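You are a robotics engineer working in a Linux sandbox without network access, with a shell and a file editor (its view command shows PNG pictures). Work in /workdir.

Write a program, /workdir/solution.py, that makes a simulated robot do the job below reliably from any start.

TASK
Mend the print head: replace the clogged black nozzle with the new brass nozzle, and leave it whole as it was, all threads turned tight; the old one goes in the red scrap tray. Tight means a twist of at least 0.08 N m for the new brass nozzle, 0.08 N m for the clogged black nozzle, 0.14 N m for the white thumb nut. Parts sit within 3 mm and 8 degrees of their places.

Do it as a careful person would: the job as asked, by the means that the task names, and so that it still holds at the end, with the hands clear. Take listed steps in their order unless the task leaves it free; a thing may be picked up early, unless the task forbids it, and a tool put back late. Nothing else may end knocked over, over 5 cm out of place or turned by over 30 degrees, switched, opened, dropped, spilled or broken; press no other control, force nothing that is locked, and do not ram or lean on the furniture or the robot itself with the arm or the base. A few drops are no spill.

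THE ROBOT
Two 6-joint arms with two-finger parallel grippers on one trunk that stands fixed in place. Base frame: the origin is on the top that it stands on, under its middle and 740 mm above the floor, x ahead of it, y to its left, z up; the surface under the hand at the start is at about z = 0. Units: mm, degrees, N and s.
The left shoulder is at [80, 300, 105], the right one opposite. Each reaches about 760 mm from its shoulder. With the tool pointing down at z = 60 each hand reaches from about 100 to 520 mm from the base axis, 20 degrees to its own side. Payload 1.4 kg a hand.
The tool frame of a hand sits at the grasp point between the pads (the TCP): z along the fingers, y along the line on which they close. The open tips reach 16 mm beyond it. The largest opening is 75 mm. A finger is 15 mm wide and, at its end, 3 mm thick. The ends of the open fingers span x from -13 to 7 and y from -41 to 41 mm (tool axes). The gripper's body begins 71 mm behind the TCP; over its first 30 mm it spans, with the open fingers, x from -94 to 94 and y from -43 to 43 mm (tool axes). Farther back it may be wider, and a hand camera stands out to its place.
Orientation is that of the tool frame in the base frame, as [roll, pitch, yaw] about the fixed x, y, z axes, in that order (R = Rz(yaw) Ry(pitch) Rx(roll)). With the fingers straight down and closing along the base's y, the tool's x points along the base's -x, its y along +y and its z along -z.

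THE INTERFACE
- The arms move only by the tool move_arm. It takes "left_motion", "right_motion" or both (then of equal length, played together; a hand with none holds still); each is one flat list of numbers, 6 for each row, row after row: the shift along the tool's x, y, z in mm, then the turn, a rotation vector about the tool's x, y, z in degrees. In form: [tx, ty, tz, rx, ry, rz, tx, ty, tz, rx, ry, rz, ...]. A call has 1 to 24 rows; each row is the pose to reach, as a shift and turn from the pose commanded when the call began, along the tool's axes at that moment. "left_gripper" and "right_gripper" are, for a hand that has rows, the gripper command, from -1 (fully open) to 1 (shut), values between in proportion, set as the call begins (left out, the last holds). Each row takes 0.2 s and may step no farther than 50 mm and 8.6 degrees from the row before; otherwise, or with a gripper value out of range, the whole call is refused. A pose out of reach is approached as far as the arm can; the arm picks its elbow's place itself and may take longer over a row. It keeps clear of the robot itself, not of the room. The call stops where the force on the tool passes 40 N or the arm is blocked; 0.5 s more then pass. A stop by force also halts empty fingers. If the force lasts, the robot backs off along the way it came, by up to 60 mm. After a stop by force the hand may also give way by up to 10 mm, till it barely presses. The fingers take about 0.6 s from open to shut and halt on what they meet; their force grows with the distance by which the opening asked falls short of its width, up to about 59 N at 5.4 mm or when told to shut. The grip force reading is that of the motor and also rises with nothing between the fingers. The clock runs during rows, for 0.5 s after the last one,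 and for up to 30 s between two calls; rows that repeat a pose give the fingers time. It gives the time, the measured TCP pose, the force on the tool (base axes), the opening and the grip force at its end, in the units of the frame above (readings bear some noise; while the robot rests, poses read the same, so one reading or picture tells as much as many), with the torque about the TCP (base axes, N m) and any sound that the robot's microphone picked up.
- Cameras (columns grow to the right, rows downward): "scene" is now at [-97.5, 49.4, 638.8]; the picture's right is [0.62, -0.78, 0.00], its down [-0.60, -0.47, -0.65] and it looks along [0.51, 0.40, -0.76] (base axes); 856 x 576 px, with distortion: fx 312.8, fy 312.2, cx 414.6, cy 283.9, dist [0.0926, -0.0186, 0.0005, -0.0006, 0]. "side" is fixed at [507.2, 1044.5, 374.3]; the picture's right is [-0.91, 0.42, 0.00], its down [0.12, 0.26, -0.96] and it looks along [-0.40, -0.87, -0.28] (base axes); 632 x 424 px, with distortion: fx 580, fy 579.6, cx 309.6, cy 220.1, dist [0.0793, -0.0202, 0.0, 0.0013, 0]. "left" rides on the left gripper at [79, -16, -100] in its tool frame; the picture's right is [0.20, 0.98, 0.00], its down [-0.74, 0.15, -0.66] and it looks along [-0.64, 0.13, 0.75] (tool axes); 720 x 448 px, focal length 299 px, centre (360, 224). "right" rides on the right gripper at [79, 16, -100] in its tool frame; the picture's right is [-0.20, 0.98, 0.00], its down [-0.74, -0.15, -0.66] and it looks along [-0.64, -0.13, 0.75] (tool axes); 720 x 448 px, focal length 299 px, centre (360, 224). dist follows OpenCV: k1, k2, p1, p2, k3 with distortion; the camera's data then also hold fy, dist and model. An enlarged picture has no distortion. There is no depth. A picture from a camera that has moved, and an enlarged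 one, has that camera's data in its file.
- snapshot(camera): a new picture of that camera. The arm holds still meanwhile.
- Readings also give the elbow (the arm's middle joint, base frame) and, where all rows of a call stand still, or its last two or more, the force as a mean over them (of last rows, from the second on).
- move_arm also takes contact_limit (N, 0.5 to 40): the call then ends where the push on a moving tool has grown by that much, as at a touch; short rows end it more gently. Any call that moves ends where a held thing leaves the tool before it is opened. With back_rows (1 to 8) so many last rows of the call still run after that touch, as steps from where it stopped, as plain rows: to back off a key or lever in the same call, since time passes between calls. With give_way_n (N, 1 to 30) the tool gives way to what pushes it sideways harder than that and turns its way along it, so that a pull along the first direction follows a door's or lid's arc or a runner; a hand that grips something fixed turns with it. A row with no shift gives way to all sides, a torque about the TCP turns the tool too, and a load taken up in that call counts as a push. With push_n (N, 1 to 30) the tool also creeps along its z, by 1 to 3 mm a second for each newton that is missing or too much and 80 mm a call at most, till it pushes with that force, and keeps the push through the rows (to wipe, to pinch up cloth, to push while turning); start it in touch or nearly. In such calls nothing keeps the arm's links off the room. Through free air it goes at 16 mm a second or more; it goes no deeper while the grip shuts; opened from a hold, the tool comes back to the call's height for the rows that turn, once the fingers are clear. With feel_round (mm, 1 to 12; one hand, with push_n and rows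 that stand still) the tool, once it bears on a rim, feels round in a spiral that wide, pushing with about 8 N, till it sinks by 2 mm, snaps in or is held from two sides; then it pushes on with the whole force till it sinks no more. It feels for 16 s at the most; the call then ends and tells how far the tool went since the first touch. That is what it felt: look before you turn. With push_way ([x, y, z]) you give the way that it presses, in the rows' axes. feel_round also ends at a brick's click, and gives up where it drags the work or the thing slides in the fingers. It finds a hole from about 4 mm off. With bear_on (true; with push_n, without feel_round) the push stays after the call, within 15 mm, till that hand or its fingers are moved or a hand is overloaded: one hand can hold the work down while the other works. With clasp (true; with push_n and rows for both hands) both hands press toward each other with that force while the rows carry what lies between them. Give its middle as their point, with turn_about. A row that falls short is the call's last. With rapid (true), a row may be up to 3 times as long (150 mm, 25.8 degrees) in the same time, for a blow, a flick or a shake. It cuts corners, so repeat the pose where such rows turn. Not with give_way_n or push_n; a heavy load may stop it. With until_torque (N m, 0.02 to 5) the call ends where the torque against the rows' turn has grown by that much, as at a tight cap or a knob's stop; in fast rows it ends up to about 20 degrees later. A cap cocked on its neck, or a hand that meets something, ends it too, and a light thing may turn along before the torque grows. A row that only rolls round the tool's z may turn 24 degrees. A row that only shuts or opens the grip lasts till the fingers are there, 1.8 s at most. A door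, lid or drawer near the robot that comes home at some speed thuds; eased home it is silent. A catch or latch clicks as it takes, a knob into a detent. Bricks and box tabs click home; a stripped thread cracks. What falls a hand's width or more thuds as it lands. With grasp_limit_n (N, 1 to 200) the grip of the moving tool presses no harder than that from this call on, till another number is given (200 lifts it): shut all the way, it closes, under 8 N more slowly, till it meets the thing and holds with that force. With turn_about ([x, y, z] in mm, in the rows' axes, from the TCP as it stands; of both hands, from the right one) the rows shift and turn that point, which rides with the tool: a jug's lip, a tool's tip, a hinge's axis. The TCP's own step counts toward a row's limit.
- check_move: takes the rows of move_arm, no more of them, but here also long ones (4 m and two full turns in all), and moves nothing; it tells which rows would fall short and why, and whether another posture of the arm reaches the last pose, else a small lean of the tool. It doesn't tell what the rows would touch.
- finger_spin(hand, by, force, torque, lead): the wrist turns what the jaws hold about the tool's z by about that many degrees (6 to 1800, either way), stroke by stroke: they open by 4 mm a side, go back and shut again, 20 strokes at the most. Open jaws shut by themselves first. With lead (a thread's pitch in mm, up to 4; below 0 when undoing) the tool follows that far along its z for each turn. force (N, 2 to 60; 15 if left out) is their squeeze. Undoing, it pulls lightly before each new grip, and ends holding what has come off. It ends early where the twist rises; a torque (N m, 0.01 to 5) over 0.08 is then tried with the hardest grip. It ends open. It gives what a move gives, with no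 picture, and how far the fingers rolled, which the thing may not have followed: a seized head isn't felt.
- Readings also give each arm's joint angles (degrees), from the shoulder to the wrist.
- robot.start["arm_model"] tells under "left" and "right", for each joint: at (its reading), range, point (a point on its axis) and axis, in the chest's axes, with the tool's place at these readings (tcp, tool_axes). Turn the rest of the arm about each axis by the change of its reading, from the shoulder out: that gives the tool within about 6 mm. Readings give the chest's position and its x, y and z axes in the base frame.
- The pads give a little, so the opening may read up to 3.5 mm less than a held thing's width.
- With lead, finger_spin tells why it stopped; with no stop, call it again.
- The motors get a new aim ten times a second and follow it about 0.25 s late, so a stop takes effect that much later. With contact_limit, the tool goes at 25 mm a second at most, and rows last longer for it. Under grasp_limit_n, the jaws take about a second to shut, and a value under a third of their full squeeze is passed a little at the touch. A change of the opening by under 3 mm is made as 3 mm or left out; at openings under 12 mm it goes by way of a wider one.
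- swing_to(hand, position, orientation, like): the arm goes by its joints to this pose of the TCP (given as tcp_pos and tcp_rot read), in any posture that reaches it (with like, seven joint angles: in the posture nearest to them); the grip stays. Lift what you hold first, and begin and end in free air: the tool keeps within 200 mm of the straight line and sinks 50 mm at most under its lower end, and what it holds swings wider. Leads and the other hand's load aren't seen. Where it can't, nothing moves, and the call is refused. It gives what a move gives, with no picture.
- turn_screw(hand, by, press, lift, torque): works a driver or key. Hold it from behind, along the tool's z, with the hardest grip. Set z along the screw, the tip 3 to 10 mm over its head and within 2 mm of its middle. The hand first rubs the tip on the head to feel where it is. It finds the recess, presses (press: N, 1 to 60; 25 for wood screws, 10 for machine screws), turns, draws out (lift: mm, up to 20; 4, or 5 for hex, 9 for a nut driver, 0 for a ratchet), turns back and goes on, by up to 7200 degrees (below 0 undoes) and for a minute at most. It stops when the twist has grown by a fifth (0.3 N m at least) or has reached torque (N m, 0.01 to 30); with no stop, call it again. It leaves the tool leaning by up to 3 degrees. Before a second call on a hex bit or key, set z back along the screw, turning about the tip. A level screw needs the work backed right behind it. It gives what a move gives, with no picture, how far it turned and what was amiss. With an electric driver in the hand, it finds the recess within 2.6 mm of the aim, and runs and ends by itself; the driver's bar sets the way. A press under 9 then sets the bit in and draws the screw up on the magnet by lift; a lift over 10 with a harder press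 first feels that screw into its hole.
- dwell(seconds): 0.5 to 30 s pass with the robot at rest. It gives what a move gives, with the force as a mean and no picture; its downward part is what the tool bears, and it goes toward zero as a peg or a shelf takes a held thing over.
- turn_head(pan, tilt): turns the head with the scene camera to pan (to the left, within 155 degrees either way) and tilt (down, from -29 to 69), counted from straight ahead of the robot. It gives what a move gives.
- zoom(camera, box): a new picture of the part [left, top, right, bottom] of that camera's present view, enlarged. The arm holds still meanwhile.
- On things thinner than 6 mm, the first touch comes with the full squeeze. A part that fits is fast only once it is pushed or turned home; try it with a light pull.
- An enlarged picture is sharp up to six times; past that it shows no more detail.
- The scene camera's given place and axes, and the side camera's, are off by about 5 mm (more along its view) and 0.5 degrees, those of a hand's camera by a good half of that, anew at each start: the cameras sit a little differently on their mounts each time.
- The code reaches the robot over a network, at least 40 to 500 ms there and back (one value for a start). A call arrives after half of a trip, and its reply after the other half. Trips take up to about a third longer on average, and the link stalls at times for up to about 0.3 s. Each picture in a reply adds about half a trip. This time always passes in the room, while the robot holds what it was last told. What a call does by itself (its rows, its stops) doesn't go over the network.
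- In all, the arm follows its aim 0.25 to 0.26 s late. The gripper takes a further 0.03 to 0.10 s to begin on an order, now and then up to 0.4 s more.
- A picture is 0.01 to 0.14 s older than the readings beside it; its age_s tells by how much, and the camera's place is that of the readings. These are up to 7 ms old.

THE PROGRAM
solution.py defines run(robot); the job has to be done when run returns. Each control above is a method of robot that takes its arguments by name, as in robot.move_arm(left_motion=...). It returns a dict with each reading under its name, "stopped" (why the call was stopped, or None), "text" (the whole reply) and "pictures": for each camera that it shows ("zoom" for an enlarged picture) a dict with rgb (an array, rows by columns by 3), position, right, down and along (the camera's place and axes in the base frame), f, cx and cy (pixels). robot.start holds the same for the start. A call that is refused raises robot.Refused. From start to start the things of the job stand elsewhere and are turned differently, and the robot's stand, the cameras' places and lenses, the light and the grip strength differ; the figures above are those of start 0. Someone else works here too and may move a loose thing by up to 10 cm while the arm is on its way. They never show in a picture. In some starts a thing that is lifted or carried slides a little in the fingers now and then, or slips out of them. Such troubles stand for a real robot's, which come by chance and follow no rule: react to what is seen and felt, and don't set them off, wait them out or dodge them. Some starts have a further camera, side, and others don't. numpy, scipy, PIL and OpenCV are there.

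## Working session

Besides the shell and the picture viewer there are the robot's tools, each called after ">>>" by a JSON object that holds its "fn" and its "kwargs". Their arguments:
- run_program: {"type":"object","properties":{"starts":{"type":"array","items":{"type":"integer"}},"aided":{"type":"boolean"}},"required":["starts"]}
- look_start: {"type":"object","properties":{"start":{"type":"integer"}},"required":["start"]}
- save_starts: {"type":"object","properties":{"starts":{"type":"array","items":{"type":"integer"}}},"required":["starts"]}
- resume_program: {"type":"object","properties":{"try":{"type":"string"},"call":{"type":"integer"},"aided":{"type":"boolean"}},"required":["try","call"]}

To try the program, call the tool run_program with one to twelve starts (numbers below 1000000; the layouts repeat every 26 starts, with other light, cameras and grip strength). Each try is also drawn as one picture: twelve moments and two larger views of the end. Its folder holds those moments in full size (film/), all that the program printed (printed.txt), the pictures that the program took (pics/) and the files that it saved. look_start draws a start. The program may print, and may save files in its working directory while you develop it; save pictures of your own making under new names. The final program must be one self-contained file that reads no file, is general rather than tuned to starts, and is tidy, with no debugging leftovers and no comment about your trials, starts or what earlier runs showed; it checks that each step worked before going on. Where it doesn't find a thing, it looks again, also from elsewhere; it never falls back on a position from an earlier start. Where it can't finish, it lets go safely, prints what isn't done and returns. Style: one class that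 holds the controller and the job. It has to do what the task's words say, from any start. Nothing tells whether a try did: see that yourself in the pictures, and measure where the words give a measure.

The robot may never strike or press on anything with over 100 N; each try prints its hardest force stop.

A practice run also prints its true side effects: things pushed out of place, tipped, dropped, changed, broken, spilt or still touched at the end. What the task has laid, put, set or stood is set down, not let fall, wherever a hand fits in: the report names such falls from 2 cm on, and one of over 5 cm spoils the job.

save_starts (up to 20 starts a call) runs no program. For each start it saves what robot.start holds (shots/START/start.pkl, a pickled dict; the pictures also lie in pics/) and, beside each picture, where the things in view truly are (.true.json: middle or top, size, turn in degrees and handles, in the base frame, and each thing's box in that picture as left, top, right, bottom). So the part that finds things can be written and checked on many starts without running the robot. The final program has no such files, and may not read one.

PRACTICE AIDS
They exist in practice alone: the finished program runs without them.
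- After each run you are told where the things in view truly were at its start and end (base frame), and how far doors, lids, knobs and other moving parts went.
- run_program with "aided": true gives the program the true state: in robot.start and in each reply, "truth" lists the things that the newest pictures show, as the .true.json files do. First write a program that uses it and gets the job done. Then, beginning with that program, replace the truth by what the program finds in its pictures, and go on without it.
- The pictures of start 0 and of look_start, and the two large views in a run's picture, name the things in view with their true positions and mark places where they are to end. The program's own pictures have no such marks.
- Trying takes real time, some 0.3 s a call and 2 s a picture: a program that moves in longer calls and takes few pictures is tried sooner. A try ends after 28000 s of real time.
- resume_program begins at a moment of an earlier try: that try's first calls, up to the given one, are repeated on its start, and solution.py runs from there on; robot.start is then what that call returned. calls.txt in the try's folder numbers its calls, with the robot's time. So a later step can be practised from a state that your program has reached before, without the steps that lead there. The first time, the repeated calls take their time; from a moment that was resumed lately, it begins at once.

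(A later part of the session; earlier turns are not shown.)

```bash
cd /workdir; cat src/c_vision.py src/d_arm.py
```

```text
# ---------------------------------------------------------------- fitting shapes to pictures

def camera_pose(picture):
    axes = np.c_[picture["right"], picture["down"], picture["along"]]
    return pose(picture["position"], Rotation.from_matrix(axes).as_matrix())


def pixels(picture, points):
    """Where points in the camera's frame show."""
    x = points[..., :2] / np.maximum(points[..., 2:], 1.0)
    if "dist" in picture:
        r = np.minimum((x * x).sum(-1, keepdims=True), 4.0)
        x = x * (1 + picture["dist"][0] * r + picture["dist"][1] * r * r)
    return x * [picture["f"], picture.get("fy", picture["f"])] + [picture["cx"], picture["cy"]]


def first_hits(things, rays):
    """Depth, normal and tone where rays meet things, given as (solids, pose in the camera)."""
    depth, normal = np.full(len(rays), np.inf), np.zeros((len(rays), 3))
    tone = np.tile(np.log(np.array(GREY) + 10.0), (len(rays), 1))
    for solids, T in things:
        eye, ways = inverse(T)[:3, 3], rays @ T[:3, :3]
        for s in solids:
            centre = s.centre - eye
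            near = np.flatnonzero(centre @ centre - (ways @ centre) ** 2 < s.radius ** 2)
            if len(near):
                slope = ways[near] @ s.planes[:, :3].T + 1e-12
                t = -(s.planes[:, :3] @ eye + s.planes[:, 3]) / slope
                entries = np.where(slope < 0, t, -np.inf)
                entry = entries.max(1)
                hit = (entry > 0) & (entry < np.minimum(np.where(slope >= 0, t, np.inf).min(1), depth[near]))
                i = near[hit]
                depth[i], tone[i] = entry[hit], s.tone
                normal[i] = s.planes[entries[hit].argmax(1), :3] @ T[:3, :3].T
    return depth, normal, tone


def outline(picture, solids, T, others=(), count=1400):
    """Points on the visible edges of the solids, with the change of colour expected across each."""
    eye, solids_used = inverse(T)[:3, 3], [s for s in solids if s.weight > 0]
    a, b, n1, n2 = np.concatenate([s.edges for s in solids_used]).transpose(1, 0, 2)
    owner = np.concatenate([np.full(len(s.edges), k) for k, s in enumerate(solids) if s.weight > 0])
    front1, front2 = ((eye - a) * n1).sum(1) > 0, ((eye - a) * n2).sum(1) > 0
    shows = (front1 != front2) | (front1 & ((n1 * n2).sum(1) < 0.8))
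    run = np.r_[0, np.cumsum(np.linalg.norm(b - a, axis=1) * shows)]
    at = (np.arange(count) + 0.5) * run[-1] / count
    i = np.searchsorted(run, at) - 1
    points = a[i] + (b - a)[i] * ((at - run[i]) / np.diff(run)[i])[:, None]
    X = carry(T, points)
    uv, ray, distance = pixels(picture, X), unit(X), np.linalg.norm(X, axis=1)
    along = unit(b - a)[i] @ T[:3, :3].T
    across = unit(np.cross(along, ray))
    gap = across * np.maximum(1.5 / picture["f"], 0.25 / distance)[:, None]
    things = [(solids, T), *others]
    (d0, _, _), (d1, m1, t1), (d2, m2, t2) = (first_hits(things, unit(ray + k * gap)) for k in (0, 1, -1))
    step = t1 - t2
    seamless = (np.abs(step).sum(1) < 1e-6) & ((m1 * m2).sum(1) > 0.9) & (np.maximum(d1, d2) < distance + 1)
    keep = ((X[:, 2] > 20) & (uv > 4).all(1) & (uv < np.array(picture["rgb"].shape[1::-1]) - 5).all(1)
            & (d0 > distance - 0.3) & (np.minimum(d1, d2) > distance - 4) & ~seamless
            & (np.abs((along * ray).sum(1)) < 0.97))
    tangent, normal = unit(pixels(picture, X + 0.1 * along) - uv), pixels(picture, X + 0.1 * across) - uv
    normal = unit(normal - tangent * (normal * tangent).sum(1, keepdims=True))
    step = step - 0.5 * step.mean(1, keepdims=True)
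    contrast = np.linalg.norm(step, axis=1)
    signed = contrast > 0.25
    weight = np.array([s.weight for s in solids])[owner[i]] * np.where(signed, 1, 0.6)
    return Bag(points=points[keep], normal=normal[keep], signed=signed[keep], contrast=contrast[keep],
               way=np.where(signed[:, None], unit(step), 3 ** -0.5)[keep], weight=weight[keep],
               owner=owner[i][keep])


def tones(picture, blur):
    """Logarithmic colours, in which brightness counts half as much as hue."""
    if ("tones", blur) not in picture:
        tone = np.log(cv2.GaussianBlur(picture["rgb"].astype(np.float32), (0, 0), blur) + 10)
        picture["tones", blur] = tone - 0.5 * tone.mean(2, keepdims=True)
    return picture["tones", blur]


def sample(image, uv):
    return cv2.remap(image, (uv - 0.5).astype(np.float32), None, cv2.INTER_LINEAR,
                     borderMode=cv2.BORDER_REPLICATE)


def edge_motion(picture, edges, T):
    """The edge points' pixels, and how far each moves along its normal when T is nudged."""
    X = carry(T, edges.points)
    uv = pixels(picture, X)
    G = np.stack([((pixels(picture, X + 0.05 * T[:3, k]) - uv) * edges.normal).sum(1) / 0.05
                  for k in range(3)], 1)
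    return uv, np.c_[G, np.cross(edges.points, G)]


def nearest_edges(picture, edges, uv, reach):
    """How far along its normal each point finds a matching edge, and how clear that is."""
    blur, steps = 1.0 if reach < 8 else 2.0, np.arange(-reach - 2, reach + 3)
    line = uv[:, None] + steps[:, None] * edges.normal[:, None]
    aside = 1.5 * blur * edges.normal[:, None, ::-1] * [-1, 1]
    tone = sum(sample(tones(picture, blur), line + k * aside) for k in (-1, 0, 1)) / 3
    g = ((tone[:, 2:] - tone[:, :-2]) * edges.way[:, None]).sum(2) * 1.25 * np.hypot(blur, 1)
    g = np.where(edges.signed[:, None], np.maximum(g, 0), np.abs(g))
    middle, steps, full = g[:, 1:-1], steps[2:-2], np.where(edges.signed, 0.25 * edges.contrast, 0.05)
    peak = (middle >= g[:, :-2]) & (middle > g[:, 2:])
    k = (peak * middle / (middle + full[:, None]) * np.exp(-0.5 * (steps / (0.6 * reach)) ** 2)).argmax(1)
    i = np.arange(len(k))
    a, b, c = g[i, k], g[i, k + 1], g[i, k + 2]
    miss = steps[k] + np.clip(0.5 * (a - c) / np.minimum(a - 2 * b + c, -1e-9), -0.5, 0.5)
    return miss, peak[i, k] * b ** 2 / (b ** 2 + full ** 2)


def refine(picture, solids, T, guess, cov, others=(), reaches=(10, 6, 4, 3, 3), count=1400):
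    """Pulls the pose T onto the picture's edges; score is the share of the edges that are found."""
    prior = np.linalg.inv(cov)
    for n, reach in enumerate(reaches):
        if n % 2 == 0:
            edges = outline(picture, solids, T, others, count)
        if len(edges.points) < 30:
            return Bag(pose=T, info=np.zeros((6, 6)), score=0.0, edges=edges, found=np.zeros(len(edges.points)))
        uv, J = edge_motion(picture, edges, T)
        miss, clear = nearest_edges(picture, edges, uv, reach)
        step, scale = np.zeros(6), max(0.35 * reach, 0.8)
        for _ in range(5):
            w = edges.weight * clear / (1 + ((miss - J @ step) / scale) ** 2) ** 2
            w = w * min(1, 60 / len(miss)) / scale ** 2
            info = (J.T * w) @ J
            step = np.linalg.solve(info + prior, (J.T * w) @ miss - prior @ offset(guess, T))
        T = nudge(T, step)
    found = clear * np.exp(-0.5 * ((miss - J @ step) / 1.5) ** 2)
    return Bag(pose=T, info=info, score=found @ edges.weight / edges.weight.sum(), edges=edges, found=found)


def search(picture, solids, guess, cov, others=(), seed=0, tries=1500):
    """Coarse to fine random search among the poses that cov allows."""
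    random, mean, width, prior = np.random.default_rng(seed), np.zeros(6), cov, np.linalg.inv(cov)
    for _ in range(8):
        edges = outline(picture, solids, nudge(guess, mean), others, 400)
        if len(edges.points) < 10:
            break
        J = edge_motion(picture, edges, nudge(guess, mean))[1]
        doubt = np.sqrt(((J @ width) * J).sum(1).mean())
        if doubt < 2:
            break
        blur = float(np.clip(2 ** np.round(np.log2(doubt / 4)), 1, 8))
        steps = mean + random.standard_normal((tries, 6)) @ np.linalg.cholesky(width).T
        steps[0] = mean
        uv = pixels(picture, carry(guess, edges.points @ turn(steps[:, 3:]).transpose(0, 2, 1) + steps[:, None, :3]))
        tone, aside = tones(picture, blur), 1.2 * blur * edges.normal
        g = ((sample(tone, uv + aside) - sample(tone, uv - aside)) * edges.way).sum(2)
        g = np.where(edges.signed, g, 0.4 * np.abs(g)) / (np.abs(g) + np.where(edges.signed, 0.5 * edges.contrast, 0.15))
        score = g @ edges.weight / edges.weight.sum() - 0.002 * ((steps @ prior) * steps).sum(1)
        best = steps[np.argsort(-score)[:tries // 30]]
        share = np.linspace(2, 0.2, len(best)) / (1.1 * len(best))
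        mean = share @ best
        width = 1.3 * ((best - mean).T * share) @ (best - mean) + 0.05 * width
    return nudge(guess, mean)


def track(picture, solids, guess, cov, others=()):
    """The best fit of the solids near the guessed pose (in the camera's frame)."""
    starts = [guess] + [search(picture, solids, guess, cov, others, seed) for seed in (0, 1)]
    return max((refine(picture, solids, T, guess, cov, others) for T in starts), key=lambda fit: fit.score)


def contrast_share(picture, fit):
    """The share of a fit's outline that has the expected colours a millimetre to either side."""
    edges, X = fit.edges, carry(fit.pose, fit.edges.points)
    if len(X) < 30:
        return 0.0
    uv, aside = pixels(picture, X)[None], edges.normal * np.maximum(1.1 * picture["f"] / X[:, 2:], 3)
    step = ((sample(tones(picture, 1.0), uv + aside) - sample(tones(picture, 1.0), uv - aside))[0] * edges.way).sum(1)
    weight = edges.weight * edges.signed
    return np.clip(step / (0.3 * edges.contrast + 1e-6), 0, 1) @ weight / max(weight.sum(), 1)


def recognise(picture, solids, guesses, others=()):
    """The best fit of the solids from rough guesses, given as (pose, covariance, how likely it is)."""
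    small = {**{key: picture[key] / 4 for key in ("f", "cx", "cy")},
             "rgb": cv2.resize(picture["rgb"], None, fx=0.25, fy=0.25, interpolation=cv2.INTER_AREA)}
    rough = [(refine(small, solids, T, T, cov, others, (9, 6, 4, 3), 300), cov, odds) for T, cov, odds in guesses]
    rough.sort(key=lambda guess: -guess[0].score * guess[2] * min(1, len(guess[0].found) / 80))
    fits = []
    for start, cov, odds in rough[:4]:
        fit = track(picture, solids, start.pose, cov / 4, others)
        fit.score = (fit.score * odds + contrast_share(picture, fit)) / 2 * min(1, len(fit.found) / 350)
        fits.append(fit)
    return max(fits, key=lambda fit: fit.score)


def blobs(picture, colour):
    """Patches of about this colour, as (ray in the camera's frame, solid angle, how well the colour matches)."""
    tone, size = tones(picture, 0.8), picture["rgb"].shape[1::-1]
    ground = {"rgb": cv2.resize(cv2.medianBlur(picture["rgb"][::8, ::8].copy(), 31), size)}
    want = np.log((np.array(colour) + 10.0) / (np.array(GREY) + 10.0))
    tone = tone - tones(ground, 4)
    if np.ptp(want) > 0.5:
        want, tone = want - want.mean(), tone - tone.mean(2, keepdims=True)
    else:
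        want = want / 2
    along = tone @ unit(want)
    match = (along - 1.5 * np.linalg.norm(tone - along[..., None] * unit(want), axis=2)) / np.linalg.norm(want)
    _, labels, stats, centres = cv2.connectedComponentsWithStats((match > 0.3).astype(np.uint8))
    found = []
    for k in np.flatnonzero(stats[1:, 4] >= 6) + 1:
        ray = np.array([0.0, 0.0, 1.0])
        for _ in range(6):
            ray[:2] += (centres[k] + 0.5 - pixels(picture, 100 * ray)) / picture["f"] * 0.9
        found.append((unit(ray), stats[k, 4] / picture["f"] ** 2 * unit(ray)[2] ** 3, match[labels == k].mean()))
    return found


def unhidden(picture, balls):
    """A mask of the pixels that none of the balls (in the base frame) can hide."""
    mask, X = np.ones(picture["rgb"].shape[:2], np.float32), carry(inverse(camera_pose(picture)), balls[:, :3])
    for x, (u, v), radius in zip(X, pixels(picture, X), balls[:, 3]):
        if x[2] > radius + 15:
            cv2.circle(mask, (int(u), int(v)), int(picture["f"] * radius / x[2] / unit(x)[2] ** 0.5), 0, -1)
    mask[[0, -1]] = mask[:, [0, -1]] = 0
    return mask


def find_leaflet(pictures, head, balls):
    """Searches behind the print head for the leaflet's print; gives its pose and the weight of the evidence."""
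    across, up = np.meshgrid(np.arange(-200, 201, 20), np.arange(290, 0, -20))
    face, ink = np.c_[across.ravel(), -97 + 0.51 * up.ravel(), 0.86 * up.ravel()], LEAFLET_PRINT.ravel()

    def evidence(places):
        turns = head[:3, :3] @ turn(places[:, 2:] * UP)
        points = face @ turns.transpose(0, 2, 1) + carry(head, places * [1, 1, 0])[:, None]
        total = 0
        for picture in pictures:
            X = carry(inverse(camera_pose(picture)), points)
            uv, blur = pixels(picture, X), 6 * picture["f"] / max(np.linalg.norm(X.mean((0, 1))), 200)
            facing = ((picture["position"] - points[:, 0]) * (turns @ [0, -0.86, 0.51])).sum(1) > 20
            w = sample(unhidden(picture, balls), uv) * (X[..., 2] > 50) * facing[:, None] + 1e-6
            grey = sample(cv2.GaussianBlur(picture["rgb"].mean(2).astype(np.float32), (0, 0), blur), uv)
            a, b = (v - (w * v).sum(1, keepdims=True) / w.sum(1, keepdims=True) for v in (grey, ink))
            match = (w * a * b).sum(1) / np.sqrt((w * (a * a + 20)).sum(1) * (w * b * b).sum(1))
            total = total + w.sum(1) * np.maximum(match, 0) ** 4
        return total

    places = np.array(list(product(range(-200, 251, 14), range(130, 381, 14), np.arange(-30, 31, 5) * DEG)))
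    for step in (5, 2):
        best = places[np.argsort(-evidence(places))[:6]]
        places = (best[:, None] + np.array(list(product(range(-2, 3), repeat=3))) * [step, step, step / 200]).reshape(-1, 3)
    weights = evidence(places)
    x, y, yaw = places[weights.argmax()]
    return head @ upright((x, y, 0), yaw), weights.max()

# ---------------------------------------------------------------- the arm's kinematics (radians)

JOINTS = [0, 1, 3, 4, 5, 6]


def arm_model(start, hand):
    """The six joints that move, signed so that the first and the last count anticlockwise from above."""
    model = start["arm_model"][hand]
    chest = pose(start["chest position"], np.array(start["chest axes"]).T)
    tool = chest @ pose(model["tcp"], Rotation.from_matrix(np.array(model["tool_axes"]).T).as_matrix())
    ways = unit(np.array(model["axis"])[JOINTS] @ chest[:3, :3].T)
    signs = np.sign([ways[0, 2], 1, 1, 1, 1, -ways[5] @ tool[:3, 2]])
    return Bag(zero=np.array(model["at"])[JOINTS] * signs * DEG, signs=signs, tool=tool,
               limits=np.sort(np.array(model["range"])[JOINTS].T * signs * DEG, axis=0),
               points=carry(chest, np.array(model["point"])[JOINTS]), ways=ways * signs[:, None])


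def links(arm, q):
    """How each link lies at the joint angles q, compared with the model's posture."""
    T, frames = np.eye(4), []
    for R, point in zip(turn(arm.ways * (q - arm.zero)[:, None]), arm.points):
        T = T @ pose(point - R @ point, R)
        frames.append(T)
    return np.array(frames)


def forward(arm, q):
    return links(arm, q)[-1] @ arm.tool


def joints_for(arm, target, q):
    """The joint angles near q that put the tool at target, or None; limits are not applied."""
    for _ in range(40):
        frames = links(arm, q)
        T = frames[-1] @ arm.tool
        miss = np.r_[target[:3, 3] - T[:3, 3], 200 * T[:3, :3] @ offset(T, target)[3:]]
        if np.abs(miss).max() < 0.01:
            return q
        ways = np.einsum("kij,kj->ki", frames[:, :3, :3], arm.ways)
        points = np.einsum("kij,kj->ki", frames[:, :3, :3], arm.points) + frames[:, :3, 3]
        J = np.c_[np.cross(ways, T[:3, 3] - points), 200 * ways].T
        step = np.linalg.solve(J.T @ J + 4 * np.eye(6), J.T @ miss)
        q = q + step * min(1, 0.5 / np.abs(step).max())
    return None


def posture(arm, target):
    """The joint angles that put the tool at target with the elbow up, or None; limits are not applied."""
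    q = np.array([heading(target[:3, 3] - arm.points[0]), 10 * DEG, 90 * DEG, 80 * DEG, 90 * DEG, 0.0])
    q[5] = -offset(forward(arm, q), target)[5]
    q = joints_for(arm, target, q)
    if q is not None:
        q[5] = (q[5] + np.pi) % (2 * np.pi) - np.pi
    return q


def hand_balls(opening, camera):
    """Balls (x, y, z, radius) that fill the hand, in the tool's frame, roomier away from the tips."""
    balls = [(x, y, -92, 27) for x in (-75, -44, -12) for y in (-20, 20)]
    balls += [(-44, 0, -130, 36), (-44, 0, -170, 42), (*camera * [1.05, 1, 1.05], 23), (*camera * [0.65, 0.6, 1.05], 13),
              (*camera * [0.3, 0.2, 1.1], 13)]
    for z in (12.2, 9, 5, 0, -6, -13, -21, -30, -40, -52, -63):
        back, r = (np.interp(z, (-70, -36, -12.4, 14.3), v) for v in ((-95, -47, -28, -6), (13.5, 8.8, 4, 1.8)))
        balls += [(x, side * (opening / 2 + r), z, r) for x in np.linspace(back + r, 6.4 - r, 5) for side in (-1, 1)]
    balls = np.array(balls, float)
    balls[:, 3] += 0.04 * (12 - balls[:, 2])
    return balls


def arm_balls(arm, frames):
    """Balls that fill an arm from its foot to its wrist; the first two are the foot, the next five the upper arm."""
    foot, shoulder, elbow, wrist, motor, _ = np.einsum("kij,kj->ki", frames[:, :3, :3], arm.points) + frames[:, :3, 3]
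    return np.array([(*foot[:2], 30, 42), (*shoulder, 50),
                     *[(*shoulder + t * (elbow - shoulder), 45) for t in (0.2, 0.4, 0.6, 0.8, 1)],
                     *[(*elbow + t * (wrist - elbow), 48) for t in (0.2, 0.4, 0.6, 0.8, 1)],
                     (*motor, 48), (*motor + 45 * frames[4, :3, :3] @ arm.ways[4], 42)])


def robot_balls(arm, q, opening, camera):
    """The balls of a hand, then those of its arm, in the base frame."""
    frames, hand = links(arm, q), hand_balls(opening, camera)
    return np.vstack([np.c_[carry(frames[-1] @ arm.tool, hand[:, :3]), hand[:, 3]], arm_balls(arm, frames)])


def ball_gap(a, b):
    return (np.linalg.norm(a[:, None, :3] - b[:, :3], axis=2) - a[:, 3:] - b[:, 3]).min()
```

```bash
cd /workdir; cat src/e_core.py
```

```text
# ---------------------------------------------------------------- the parts of the job

# colour, area: the patch that a thing makes in a picture. mass: its centre of gravity.
# lies: the ways in which it can rest, as (tilt, roll), the way to set it down first.
NOZZLE_LIES = (90, 0), (0, 0), (60, 0), (123, 0)
THINGS = {
    "thumb nut": Bag(shape=NUT, round=True, colour=WHITE, area=450, mass=(0, 0, -0.7),
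                     lies=((0, 0), (90, 0), (180, 0), (40, 0))),
    "fan duct": Bag(shape=DUCT, round=False, colour=ORANGE, area=1400, mass=(-13, 0, 1.7),
                    lies=((-13.5, 0), (180, 0), (2.9, 90), (2.9, -90), (90, 0))),
    "heater sock": Bag(shape=SOCK, round=True, colour=BLUE, area=800, mass=(0, 0, -4),
                       lies=((0, 0), (90, 0), (180, 0))),
    "old nozzle": Bag(shape=OLD_NOZZLE, round=True, colour=SOOT, area=300, mass=(0, 0, 0.3), lies=NOZZLE_LIES),
    "new nozzle": Bag(shape=NEW_NOZZLE, round=True, colour=BRASS, area=300, mass=(0, 0, 0.3), lies=NOZZLE_LIES),
    "tray": Bag(shape=TRAY, round=False, colour=RED, area=8500, lies=((0, 0),)),
    "stand": Bag(shape=STAND, round=False, colour=GREEN, area=2400, lies=((0, 0),)),
    "leaflet": Bag(shape=LEAFLET)}
SHAPES = {name: thing.shape for name, thing in THINGS.items()}
CORNERS = {name: np.vstack([s.points for s in shape]) for name, shape in SHAPES.items()}

# seat: where a part belongs on the head. width, depth: how it is gripped. length: its size along its axis.
# stems: thinner ends that can be gripped. slant: how far from its axis the hand may point to put it on.
# clear, mouth, inside, entry: heights over the seat at which it is just free, meets its close fit,
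# is safely entered, and is as deep as it drops. tight: the twist that its thread needs.
NOZZLE = Bag(seat=pose(85 * UP), width=18, depth=13, length=33, stems=((1, 7.8), (-1, 6)), slant=59,
             clear=11, mouth=11, inside=7.5, entry=3.5, tight=0.08)
PARTS = {
    "thumb nut": Bag(seat=pose(STUD + 106.5 * UP), width=22, depth=9.5, length=13, stems=(), slant=42,
                     clear=9, mouth=9, inside=8, entry=5.5, tight=0.14),
    "fan duct": Bag(seat=pose(STUD + 90 * UP), width=34, depth=9, length=16, stems=(), slant=42,
                    clear=25, mouth=25, inside=3, entry=0, tight=None),
    "heater sock": Bag(seat=pose(85 * UP), width=28, depth=8, length=27, stems=(), slant=42,
                       clear=36, mouth=24, inside=8, entry=2, tight=None),
    "old nozzle": NOZZLE, "new nozzle": NOZZLE}
PITCH, ROLL, HOVER, TRAVEL, SQUEEZE = 1.0, 105 * DEG, 25.0, 62.0, 30.0

# Parts of the estimate: the joints' constant errors, their play, the hand camera's seat, the print head.
BIAS, PLAY, MOUNT, PLACE = slice(0, 6), slice(6, 12), slice(12, 18), slice(18, 24)
PLAY_SIZE = np.array([0.15, 0.12, 0.12, 0.3, 0.3, 0.4]) * DEG
LAG = np.array([0.1, 0.12, 0.15, 0.4, 0.5, 0.6]) * DEG


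def lying(name, axes):
    """The pose of a thing that touches the table with these axes, and has its middle over the origin."""
    points = CORNERS[name] @ axes.T
    middle = np.zeros(3) if THINGS[name].round else (points.min(0) + points.max(0)) / 2
    return pose((-middle[0], -middle[1], -points[:, 2].min()), axes)


def resting(name, tilt, roll=0):
    return lying(name, turn([0, tilt * DEG, 0]) @ turn([roll * DEG, 0, 0]))


def topple(name, ups):
    """For a part let go with each of these of its directions up: the direction that ends up, and how far it sinks."""
    points = CORNERS[name] - THINGS[name].mass
    before = (ups @ points.T).min(1)
    for _ in range(70):
        lowest = points[(ups @ points.T).argmin(1)]
        ups = unit(ups + 0.025 * unit(lowest - ups * (lowest * ups).sum(1, keepdims=True)))
    return ups, np.maximum((ups @ points.T).min(1) - before, 0)


class Mishap(Exception):
    """A step did not work."""


class PrintHeadMender:
    def __init__(self, robot):
        self.robot = robot
        self.start = robot.start
        self.reading = robot.start
        self.random = np.random.default_rng(0)
        self.fitted = {"old nozzle": 0.0, "heater sock": 0.0, "fan duct": 0.0, "thumb nut": 0.0}
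        self.loose, self.littered, self.shunned = {}, [], []
        self.hand = self.held = self.in_hand = self.gripped = None
        self.held_width = 0.0
        self.troubles = (Mishap, robot.Refused, np.linalg.LinAlgError)

    # ------------------------------------------------------------ readings and the estimate

    def choose_hand(self, head):
        self.hand, other = ("left", "right") if head[1, 3] > 0 else ("right", "left")
        self.arm, idle = arm_model(self.start, self.hand), arm_model(self.start, other)
        self.idle = np.vstack([arm_balls(idle, links(idle, idle.zero)), (*carry(idle.tool, (-10, 0, -70)), 105)])
        self.lens = self.start["pictures"][self.hand]
        self.mount_read = inverse(self.read_pose(self.start)) @ camera_pose(self.lens)
        self.head_guess = head
        self.state = np.zeros(24)
        self.cov = np.diag(np.r_[np.array([1.2, 1.2, 1.2, 2.5, 2.5, 2.5]) * DEG, PLAY_SIZE,
                                 [2.6] * 3, [0.4 * DEG] * 3, 7, 7, 0.3, 0.1 * DEG, 0.1 * DEG, 3 * DEG] ** 2)
        self.q = self.arm.zero
        self.note_pose(self.read_pose(self.reading))
        self.aim, self.aim_doubt, self.touching = self.q, 0.5, False

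    def read(self, name):
        return np.array(self.reading[f"{self.hand}_{name}"])

    def read_pose(self, reply):
        axes = Rotation.from_euler("xyz", reply[f"{self.hand}_tcp_rot"], degrees=True).as_matrix()
        return pose(reply[f"{self.hand}_tcp_pos"], axes)

    def note_pose(self, tool):
        """Takes a pose as the motors read it; the further a joint went, the less its error is known."""
        angles = self.read("joint angles")[JOINTS] * self.arm.signs * DEG
        q = joints_for(self.arm, tool, angles)
        q = angles if q is None else q
        travel = np.abs(q - self.q)
        keep = np.ones(24)
        keep[PLAY] = np.exp(-0.1 - travel / (2 * DEG))
        self.state *= keep
        self.cov *= np.outer(keep, keep)
        self.cov[PLAY, PLAY] += np.diag(PLAY_SIZE ** 2 * (1 - keep[PLAY] ** 2))
        self.cov[BIAS, BIAS] += np.diag((0.3 * DEG) ** 2 * travel * [0.2, 1, 1, 1, 0.5, 0.2])
        self.q = q

    def call(self, control, **arguments):
        reply = getattr(self.robot, control)(**arguments)
        if "left_tcp_pos" in reply and self.hand:
            self.reading = reply
            self.note_pose(self.read_pose(reply))
        return reply

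    def error(self):
        return self.state[BIAS] + self.state[PLAY]

    def tool(self, state=None):
        state = self.state if state is None else state
        return forward(self.arm, self.q + state[BIAS] + state[PLAY])

    def mount(self, state=None):
        return nudge(self.mount_read, (self.state if state is None else state)[MOUNT])

    def eye(self, state=None):
        return self.tool(state) @ self.mount(state)

    def head(self, state=None):
        return nudge(self.head_guess, (self.state if state is None else state)[PLACE])

    def seat(self, name, height=0.0):
        return shifted(self.head() @ PARTS[name].seat, UP * height)

    def where(self, name):
        if name == self.held:
            return self.tool() @ self.in_hand
        return self.seat(name, self.fitted[name]) if name in self.fitted else self.loose[name]

    def head_solids(self, but=None):
        return HEAD + [moved(s, shifted(PARTS[name].seat, UP * height))
                       for name, height in self.fitted.items() if name != but for s in SHAPES[name]]

    def things(self, but=None):
        """What stands on the table, as (solids, pose)."""
        return [(self.head_solids(but), self.head())] + [(SHAPES[n], T) for n, T in self.loose.items() if n != but]

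    # ------------------------------------------------------------ looking with the hand camera

    def zoom(self, camera, lens, X, margin):
        """An enlarged picture of a camera that takes in the points X, given in its frame."""
        size = np.array(lens["rgb"].shape[1::-1])
        uv = np.clip(pixels(lens, X), 0, size)
        half = (np.ptp(uv, axis=0) / 2 + margin * lens["f"] / max(X[:, 2].mean(), 50)) / size
        half = np.clip(half.max(), 0.09, 0.49) * size
        middle = np.clip((uv.min(0) + uv.max(0)) / 2, half, size - half)
        corners = [int(v) for v in np.r_[middle - half, middle + half]]
        return self.call("zoom", camera=camera, box=corners)["pictures"]["zoom"]

    def snapshot(self, camera):
        return self.call("snapshot", camera=camera)["pictures"][camera]

    def picture(self, points, margin=10.0):
        picture = self.zoom(self.hand, self.lens, carry(inverse(self.eye()), np.atleast_2d(points)), margin)
        self.note_pose(camera_pose(picture) @ inverse(self.mount_read))
        return picture

    def in_view(self, but=None):
        """All that the hand camera may see, as (solids, pose in the camera)."""
        things = [(fingers(self.read("grip_width")), self.tool())] + self.things(but)[but == "head":]
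        if self.held not in (None, but):
            things.append((SHAPES[self.held], self.where(self.held)))
        return [(solids, inverse(self.eye()) @ T) for solids, T in things]

    def measure(self, picture, solids, predict, own_cov, others, least=0.35):
        """Fits the solids near predict(state), their pose in the camera, and learns from a good fit."""
        guess = predict(self.state)
        H = np.stack([offset(guess, predict(self.state + 1e-5 * e)) / 1e-5 for e in np.eye(24)], 1)
        cov = H @ self.cov @ H.T + own_cov
        fit = track(picture, solids, guess, 2 * cov + spread(0.5, 0.3), others)
        fit.good = fit.score >= least
        if fit.good:
            seen = refine(picture, solids, fit.pose, guess, cov, others, (3, 3))
            gain = np.linalg.inv(cov)
            miss = gain @ offset(guess, seen.pose)
            gain = gain - gain @ np.linalg.inv(gain + seen.info) @ gain
            self.state = self.state + self.cov @ H.T @ miss
            self.cov = self.cov - self.cov @ H.T @ gain @ H @ self.cov
            fit.pose = seen.pose
        return fit

    def see_fingers(self):
        opening = float(self.read("grip_width"))
        corners = [(0, y * (opening / 2 + 8), z) for y in (-1, 1) for z in (16, -22)]
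        return self.measure(self.picture(carry(self.tool(), corners), 6), fingers(opening),
                            lambda state: inverse(self.mount(state)), spread(0.1, 0.1), ()).good

    def see_head(self):
        """Takes a picture of the print head and brings the estimate up to date; gives the picture."""
        corners = [(x, y, 30) for x in (-30, 60) for y in (-25, 25)] + [(-20, 0, 110), (55, 0, 115)]
        points = carry(self.head(), corners)
        picture = self.picture(np.vstack([points, self.tool()[:3, 3]]) if self.held else points, 14)
        fit = self.measure(picture, self.head_solids(), lambda state: inverse(self.eye(state)) @ self.head(state),
                           spread(0.05, 0.05), self.in_view("head"))
        if not fit.good:
            self.cov[BIAS, BIAS] += np.eye(6) * (0.7 * DEG) ** 2
            raise Mishap("the print head is not seen where it should be")
        return picture

    def doubt(self, name, T, mm, degrees):
        """The covariance of a thing's pose T from deviations in the outer axes; a round thing's spin is left out."""
        cov = within(spread(mm, degrees), T)
        if THINGS[name].round:
            cov[5], cov[:, 5], cov[5, 5] = 0, 0, 1e-10
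        return cov

    def see_fitted(self, name, doubt=2.0, least=0.25):
        """Measures how high a part on the print head stands over its seat; tells whether it is there."""
        picture, T = self.see_head(), self.where(name)
        fit = track(picture, SHAPES[name], inverse(self.eye()) @ T,
                    self.doubt(name, T, (0.3, 0.3, doubt), 1.0), self.in_view(name))
        self.note_fit(picture, fit)
        if fit.score >= least:
            self.fitted[name] = (self.eye() @ fit.pose - self.seat(name))[2, 3]
        return fit.score >= least

    def see_held(self, picture=None):
        """Measures how the part lies in the fingers, where it may have slid."""
        name = self.held
        picture = picture or self.picture(self.where(name)[:3, 3], 45 if name == "fan duct" else 28)

        def fit_near(T, mm, degrees):
            return track(picture, SHAPES[name], inverse(self.mount()) @ T,
                         self.doubt(name, T, (mm, 0.4, mm), (1.5, degrees, 1.5)), self.in_view(name))

        fit, slid = fit_near(self.gripped, 2, 4), fit_near(self.in_hand, 4, 12)
        if slid.score > max(fit.score + 0.08, 0.35):
            fit, self.gripped = slid, self.mount() @ slid.pose
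        self.note_fit(picture, fit)
        if fit.score < 0.2:
            raise Mishap(f"the {name} is not seen in the fingers")
        self.in_hand = self.mount() @ fit.pose

    def see_loose(self, name, mm=4.0, degrees=8.0):
        """Measures a thing that lies near where it was last seen; tells whether it is there."""
        T = self.loose[name]
        picture = self.picture(carry(T, CORNERS[name]), 14 + 2 * mm)
        fit = self.measure(picture, SHAPES[name], lambda state: inverse(self.eye(state)) @ T,
                           self.doubt(name, T, (mm, mm, 0.5), (1, 1, degrees)), self.in_view(name))
        if fit.good:
            step = offset(T, self.eye() @ fit.pose).reshape(2, 3) @ T[:3, :3].T
            self.loose[name] = pose(T[:3, 3] + step[0] * [1, 1, 0], turn(step[1] * UP) @ T[:3, :3])
        return fit.good

    def see(self, name):
        if not (self.see_fitted(name) if name in self.fitted else self.see_loose(name)):
            raise Mishap(f"the {name} is no longer where it was")

    def note_fit(self, picture, fit):
        pass

    # ------------------------------------------------------------ keeping clear of things

    def room(self, opening=None, but=None, load=True):
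        """A function that tells how far the arm and its load keep from all else at given joint angles."""
        fences = [s.fence @ inverse(T) for solids, T in self.things(but) + [(TRUNK, np.eye(4))] for s in solids]
        fences.append(np.array([[0, 0, 1.0, 0]]))
        planes, starts = np.vstack(fences), np.cumsum([0] + [len(f) for f in fences[:-1]])
        hand = hand_balls(self.read("grip_width") if opening is None else opening, self.mount()[:3, 3])
        if self.held and load:
            points = carry(self.in_hand, np.vstack([s.points[::1 + len(s.points) // 24] for s in SHAPES[self.held]]))
            hand = np.vstack([hand, np.c_[points, np.zeros(len(points))]])

        def gap(q):
            frames = links(self.arm, q)
            limbs = arm_balls(self.arm, frames)
            balls = np.vstack([np.c_[carry(frames[-1] @ self.arm.tool, hand[:, :3]), hand[:, 3]], limbs[2:]])
            gaps = np.maximum.reduceat(balls[:, :3] @ planes[:, :3].T + planes[:, 3], starts, axis=1)
            return min((gaps - balls[:, 3:]).min(), ball_gap(balls, self.idle),
                       ball_gap(balls[:len(hand)], limbs[:7]) + 10)
        return gap

    def leeway(self, q):
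        """How far the joints are from their limits, in degrees."""
        return -90 if q is None else ((self.arm.limits + self.error() - q) * [[-1], [1]]).min() / DEG

    def best(self, choices, gap, hover=0.0):
        """Of (cost, tool pose, ...) choices, the cheapest that the arm reaches with room to spare, or None.
        Postures like those in which the present step has gone wrong cost more."""
        rated = []
        for choice in sorted(choices, key=lambda choice: choice[0]):
            if rated and choice[0] >= min(rating for rating, _ in rated):
                break
            low = posture(self.arm, choice[1])
            if self.leeway(low) > 3 and gap(low) > -0.5:
                high = joints_for(self.arm, lifted(choice[1], hover), low)
                if self.leeway(high) > 0 and gap(high) > 0:
                    spare = min(self.leeway(low), self.leeway(high) + 3)
                    doubt = sum(3 * np.exp(-((low - q) ** 2).sum() / (35 * DEG) ** 2) for q in self.shunned)
                    rated.append((choice[0] + 3 / (1 + gap(low)) + 8 / (1 + gap(high)) + 8 / spare + doubt, choice))
        return min(rated, key=lambda rating: rating[0])[1] if rated else None

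    def route(self, goal):
        """Corners of a way in joint angles from here to goal that keeps clear of things."""
        here, gap = self.q + self.error(), self.room()
        ends = [(q, gap(q)) for q in (here, goal)]

        def length(a, b):
            return np.linalg.norm((b - a) * [350, 350, 350, 200, 200, 80])

        def is_free(corners):
            for a, b in zip(corners, corners[1:]):
                t = 0.0
                while t < 1:
                    q = a + t * (b - a)
                    spare = gap(q) - min(18, *(g - 1.5 + 0.06 * length(q, end) for end, g in ends))
                    if spare < 0:
                        return False
                    t += (spare + 4) / max(length(a, b), 1)
            return True

        ways = [[here, goal]]
        for width in np.linspace(0.1, 0.8, 1500):
            shares = np.sort(self.random.random(self.random.integers(1, 3)))[:, None]
            swerve = width * self.random.normal(size=6) * [0.5, 1, 1, 0.7, 0.5, 0.5]
            corners = here + shares * (goal - here) + swerve + 0.4 * width * self.random.normal(size=(len(shares), 6))
            ways.append([here, *np.clip(corners, *(self.arm.limits + self.error() + [[0.02], [-0.02]])), goal])
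        for way in sorted(ways, key=lambda way: sum(map(length, way, way[1:]))):
            if is_free(way):
                return [(length(a, b), a, b) for a, b in zip(way, way[1:])]
        raise Mishap("no free way for the arm is found")

    # ------------------------------------------------------------ moving

    def send(self, aims, grip=None, **options):
        """Gives the arm these joint aims, a row each; tells whether it went through without a stop."""
        most, queue = np.array([48, 8.3 * DEG]) * (3 if options.get("rapid") else 1), []
        for a, b in zip([self.aim, *aims], aims):
            step = np.linalg.norm(offset(forward(self.arm, a), forward(self.arm, b)).reshape(2, 3), axis=1)
            queue += list(np.linspace(a, b, int((step / most).max()) + 2)[1:])
        if grip is not None:
            options[f"{self.hand}_gripper"] = float(np.clip(1 - grip / 37.5, -1, 1))
        for k in range(0, len(queue), 24):
            rows = [offset(forward(self.arm, self.aim), forward(self.arm, q)) for q in queue[k:k + 24]]
            options[f"{self.hand}_motion"] = [float(v) for row in rows for v in np.r_[row[:3], row[3:] / DEG]]
            reply = self.call("move_arm", **options)
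            stopped, self.aim = reply["stopped"] or "would meet the robot" in reply["text"], queue[k:k + 24][-1]
            if stopped:
                self.aim, self.aim_doubt = self.q, 10.0
            slack = "left the tool" in str(stopped) and self.read("grasp_force") < 2.5
            if self.held and (slack or self.read("grip_width") < 0.58 * self.held_width):
                name = self.held
                self.loose[name], self.held = self.where(name), None
                raise Mishap(f"the {name} slipped out of the fingers")
            if stopped:
                return False
        return True

    def follow(self, path, **options):
        """Takes the true joints along path, aiming ahead of each by what its friction holds back."""
        last, lead, aims = self.q, np.clip(self.aim - self.q, -LAG, LAG), []
        for q in np.array(path) - self.error():
            lead, last = np.clip(lead + 3 * (q - last), -LAG, LAG), q
            aims.append(q + lead)
        done = self.send(aims, **options)
        if done and not self.touching:
            share = self.aim_doubt / (self.aim_doubt + 1)
            self.aim = self.aim + share * (self.q + lead - self.aim)
            self.aim_doubt = (1 - share) * self.aim_doubt + 0.1
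        return done

    def joints(self, target, near=None):
        """The true joint angles for a tool pose."""
        q = posture(self.arm, target) if near is None else joints_for(self.arm, target, near)
        if q is None:
            raise Mishap("a pose is out of the arm's reach")
        return q

    def go(self, target):
        """Travels to a tool pose, round whatever is in the way."""
        goal = np.clip(self.joints(target), *(self.arm.limits + self.error() + [[0.01], [-0.01]]))
        path = []
        for length, a, b in self.route(goal):
            t = np.linspace(0, 1, int(max(length / 32, np.abs(b - a).max() / (6 * DEG))) + 4)[1:, None]
            path += list(a + (t - 0.1 * np.sin(2 * np.pi * t)) * (b - a))
        if not self.follow(path):
            raise Mishap("the arm was stopped on its way")

    def go_over(self, target, height):
        """Travels to a pose at least this high over target and, where there is room, too high to meet anything loose."""
        high = lifted(target, max(height, TRAVEL - target[2, 3]))
        self.go(high if self.best([(0, high)], self.room()) else lifted(target, height))

    def move(self, target, pace=25.0, turning=7.0, **options):
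        """Takes the tool straight to target, in steps of pace mm and turning degrees at most."""
        here, a, b = self.tool(), self.q + self.error(), self.joints(target)
        swing = max(np.abs(b - a).max(), np.linalg.norm(offset(here, target)[3:]))
        n = int(np.ceil(max(np.linalg.norm(target[:3, 3] - here[:3, 3]) / pace, swing / (turning * DEG), 1)))
        return self.follow([self.joints(pose((here + t * (target - here))[:3, 3], forward(self.arm, q)[:3, :3]), q)
                            for t in np.arange(1, n + 1) / n for q in [a + t * (b - a)]], **options)

    def aimed(self):
        return forward(self.arm, self.aim + self.error())

    def steer(self, poses, **options):
        """Aims the true tool at the poses, a row each, with no allowance for friction."""
        aims = [self.joints(T, self.aim + self.error()) - self.error() for T in poses]
        return self.send(list(np.clip(aims, *(self.arm.limits + [[0.005], [-0.005]]))), **options)

    def sink(self, depth, pace=1.5, up=UP, **options):
        """Lowers the aim in a straight line, or raises it."""
        start, n = self.aimed(), int(abs(depth) / pace) + 1
        return self.steer([shifted(start, -up * depth * k / n) for k in range(1, n + 1)], **options)

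    def rise(self):
        """Lifts the hand well clear of what is under it."""
        start = self.tool()
        up, top = (lifted(start, 1) - start)[:3, 3], max(min(start[2, 3] + HOVER, 145), TRAVEL)
        for _ in range(2):
            if self.tool()[2, 3] < top - 10:
                self.sink((self.tool()[2, 3] - top) / up[2], 5, up)
        self.touching = False

    def arrive(self, goal, mm):
        """Makes up the small distance by which the tool misses goal()."""
        for _ in range(3):
            if np.abs(goal() - self.tool())[:3, 3].max() > mm:
                self.move(goal())

    def line_up(self, goal, look, mm):
        """Comes down to goal() again and again, always the same way so that friction repeats itself,
        and takes out the error that look() shows."""
        for _ in range(6):
            aimed = goal() @ inverse(self.tool()) @ self.aimed()
            aside = unit(np.cross(UP, aimed[:3, 3] - self.arm.points[0]))
            self.steer([shifted(aimed, UP * h + aside * a) for h, a in
                        ((7, 1), (7, 2.5), (5.6, 2), (4.2, 1.2), (2.8, 0.4), (1.4, 0), (0, 0))])
            look()
            miss = (goal() - self.tool())[:3, 3]
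            if np.linalg.norm(miss[:2]) < mm and abs(miss[2]) < 2 * mm:
                break

    def set_grip(self, opening, force=None):
        return self.send([self.aim], opening, **({} if force is None else {"grasp_limit_n": force}))
```

```bash
cd /workdir; cat src/f_find.py
```

```text
    # ------------------------------------------------------------ finding things

    def overviews(self):
        """Pictures of the table from the cameras as they stand, and then with the robot's head turned."""
        for camera in sorted(self.start["pictures"], key=lambda camera: camera != "scene"):
            yield camera, self.snapshot(camera)
        for tilt, pan in product((60, 40), (0, 45, -45, 90, -90)):
            self.call("turn_head", pan=pan, tilt=tilt)
            yield "scene", self.snapshot("scene")

    def patches(self, name, view, eye, height):
        """Rays on which a picture shows a patch like the thing at that height within reach, the likeliest first."""
        rated = []
        for ray, size, match in blobs(view, THINGS[name].colour):
            ray = eye[:3, :3] @ ray
            distance = (eye[2, 3] - height) / max(-ray[2], 1e-3)
            if np.linalg.norm(eye[:2, 3] + distance * ray[:2] - [100, 0]) < 800:
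                rated.append((abs(np.log(size * distance ** 2 / THINGS[name].area)) - 2 * min(match, 1), ray))
        return [ray for cost, ray in sorted(rated, key=lambda rating: rating[0]) if cost < 1]

    def find_head(self):
        """Finds the print head by its orange fan duct."""
        for camera, view in self.overviews():
            eye = camera_pose(view)
            for ray in self.patches("fan duct", view, eye, 95)[:5]:
                point = eye[:3, 3] + ray * (95 - eye[2, 3]) / ray[2]
                picture = self.zoom(camera, view, carry(inverse(eye), [point, point * [1, 1, 0]]), 75)
                fit = recognise(picture, self.head_solids(), [
                    (inverse(camera_pose(picture)) @ upright(point * [1, 1, 0], yaw) @ pose((-17, 0, 0)),
                     spread((10, 10, 6), (1, 1, 8)), 1) for yaw in np.arange(0, 360, 15) * DEG])
                self.note_fit(picture, fit)
                if fit.score > 0.55:
                    head = camera_pose(picture) @ fit.pose
                    return flattened(shifted(head, ray * head[2, 3] / -ray[2]))
        raise Mishap("the print head is not found")

    def see_leaflet(self, views):
        """Finds the leaflet in these pictures, or else in further ones."""
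        balls = np.vstack([self.idle, robot_balls(self.arm, self.q, 75, self.mount()[:3, 3])])
        for _, view in self.overviews():
            views = views + [view]
            leaflet, evidence = find_leaflet(views, self.head(), balls)
            if evidence > 60:
                self.loose["leaflet"] = leaflet
                return

    def look_at(self, point, height, side=None):
        """Takes the hand to where its camera has the point in view, from the given side if it can."""
        side = heading(self.tool()[:3, 0]) if side is None else side
        choices = []
        for yaw, lean in product(np.arange(0, 360, 15) * DEG, np.array([0, 12, 24, -15]) * DEG):
            T = pointing_down(point, yaw) @ pose(axes=turn([0, -lean, 0]))
            back = unit(T[:3, :3] @ self.mount()[:3, 3]) + 0.2 * UP
            choices.append((3 * angle_between(level(yaw), level(side)) + 4 * abs(lean),
                            shifted(T, back * (height - point[2]) / back[2])))
        gap = self.room()
        choice = self.best(choices, lambda q: gap(q) - 15)
        if choice:
            self.go(choice[1])
        return bool(choice)

    def calibrate(self):
        """Learns the errors of the arm and its camera by looking at the fingers and, from three sides, the print head."""
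        self.set_grip(75)
        self.see_fingers()
        views = 0
        for side in np.array([0, 70, -70, 35, -35, 105, -105, 0]) * DEG:
            middle = carry(self.head(), (15, 0, 70))
            with suppress(*self.troubles):
                if self.look_at(middle, 155, heading(self.arm.points[0] - middle) + side):
                    self.see_head()
                    views += 1
            if views == 3:
                return
        raise Mishap("the hand camera does not show the print head")

    def landing(self, eye, ray, height, but):
        """The point on a ray that lies this high over the table or over a top that stands on it."""
        low = pose(eye - height * UP)
        depth, normal, _ = first_hits([(solids, inverse(low) @ T) for solids, T in self.things(but)], ray[None])
        return eye + ray * (depth[0] if normal[0, 2] > 0.9 else low[2, 3] / -ray[2])

    def hints(self, name, view, eye):
        """Rays on which a picture may show a loose thing, leaving out those that end high on the side of a known one."""
        rays = np.reshape(self.patches(name, view, eye, 12), (-1, 3))
        known = self.things() + [(fingers(self.read("grip_width")), self.tool())]
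        depth, normal, _ = first_hits([(solids, shifted(T, -eye[:3, 3])) for solids, T in known], rays)
        return list(rays[(eye[2, 3] + depth * rays[:, 2] < 30) | (normal[:, 2] > 0.9)])

    def guesses(self, name, ray, wobble):
        """Poses in which a thing may lie on a ray of the hand camera, leaning by about wobble degrees."""
        eye, thing, guesses = self.eye(), THINGS[name], []
        size = np.sqrt(thing.area) / 6
        for lie in thing.lies:
            for yaw in range(0, 360, 7 if wobble else 360 if thing.round and lie[0] % 180 == 0 else 20):
                axes = turn(self.random.normal(size=3) * wobble * DEG) @ turn(UP * yaw * DEG) @ resting(name, *lie)[:3, :3]
                rest = lying(name, axes)
                height = max(carry(rest, CORNERS[name])[:, 2].max() / 2, 12)
                T = shifted(rest, self.landing(eye[:3, 3], ray, height, name) - height * UP)
                guesses.append((inverse(eye) @ T, self.doubt(name, T, (size, size, 2), (4 + wobble / 2, 4 + wobble / 2, 12)), 1))
        return guesses

    def spot(self, name, last, wobble=0):
        """Searches the hand camera's view for a loose thing, however it lies; tells whether it is found."""
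        eye = self.eye()
        rays = self.hints(name, self.snapshot(self.hand), eye)[:4]
        if last is not None and angle_between(last - eye[:3, 3], eye[:3, 2]) < 35 * DEG:
            rays.insert(1, unit(last * [1, 1, 0] + 12 * UP - eye[:3, 3]))
        for ray in rays:
            picture = self.picture(self.landing(eye[:3, 3], ray, 12, name), 22 + 0.8 * np.sqrt(THINGS[name].area))
            fit = recognise(picture, SHAPES[name], self.guesses(name, ray, wobble), self.in_view(name))
            self.note_fit(picture, fit)
            T = self.settled(name, eye @ fit.pose)
            if fit.score > (0.5 if self.in_tray(T) else 0.585):
                self.loose[name] = T
                return True
        return False

    def settled(self, name, T):
        """A pose seen by the hand camera, slid along the line of sight until the thing rests on something."""
        eye = self.eye()[:3, 3]
        for up in (resting(name, *lie)[2, :3] for lie in THINGS[name].lies):
            if angle_between(up, T[2, :3]) < 6 * DEG:
                T = T @ pose(axes=turn(np.cross(up, T[2, :3])))
        return pose(self.landing(eye, unit(T[:3, 3] - eye), lying(name, T[:3, :3])[2, 3], name), T[:3, :3])

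    def in_tray(self, T):
        return "tray" in self.loose and (np.abs(inverse(self.loose["tray"]) @ T)[:3, 3] < (52, 37, 28)).all()

    def is_bare(self, point, radius):
        """Whether the hand camera sees plain table round the point."""
        across = np.arange(-radius, radius + 1, 2.0)
        grid = np.dstack(np.meshgrid(across, across, 0))
        picture = self.picture(point + grid[::len(across) - 1, ::len(across) - 1].reshape(-1, 3), 5)
        X = carry(inverse(self.eye()), point + grid)
        free = np.isinf(first_hits(self.in_view(), unit(X).reshape(-1, 3))[0]).reshape(X.shape[:2])
        free = (cv2.erode(free.astype(np.uint8), np.ones((7, 7))) > 0) & (np.linalg.norm(grid, axis=2) < radius)
        change = np.linalg.norm(np.concatenate(np.gradient(sample(tones(picture, 2), pixels(picture, X)), axis=(0, 1)), 2), axis=2)
        self.note_bare(picture, change[free])
        return (change[free] > 0.12).sum() < 12

    def note_bare(self, picture, change):
        pass

    def places_to_look(self, name, last):
        """Where a thing was last, where the robot's head sees its colour, and then the table all over."""
        if last is not None:
            yield last, None
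        view = self.snapshot("scene")
        for ray in self.hints(name, view, camera_pose(view))[:2]:
            yield self.landing(np.array(view["position"]), ray, 10, name), None
        for side in () if last is None else (90, -90, 0):
            yield last, heading(self.arm.points[0] - last) + side * DEG
        sweep = [(0, -70), (180, -60), (180, 90), (0, 90), (-200, 90), (-200, -60), (-330, 20), (330, 20)]
        for side, (x, y) in product((None, 90, -90), sweep):
            point = carry(self.head(), (x, y, 10))
            yield point, side and heading(self.arm.points[0] - point) + side * DEG

    def locate(self, name):
        """Finds a loose thing, looking from elsewhere if the hand camera does not show it from here."""
        before = self.loose.pop(name, None)
        last = None if before is None else before[:3, 3]
        if self.spot(name, last):
            return
        for point, side in self.places_to_look(name, last):
            with suppress(*self.troubles):
                if self.look_at(point, 140, side) and (self.spot(name, last) or point is last and self.spot(name, last, 15)):
                    return
        if before is not None:
            self.loose[name] = before
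        raise Mishap(f"the {name} is not found")

    def survey(self):
        """Finds all that the job needs, and what the hand has to keep clear of."""
        self.choose_hand(self.find_head())
        self.see_leaflet([self.start["pictures"][hand] for hand in ("left", "right")])
        self.calibrate()
        self.locate("new nozzle")
        with suppress(Mishap):
            self.locate("stand")
        self.locate("tray")
```

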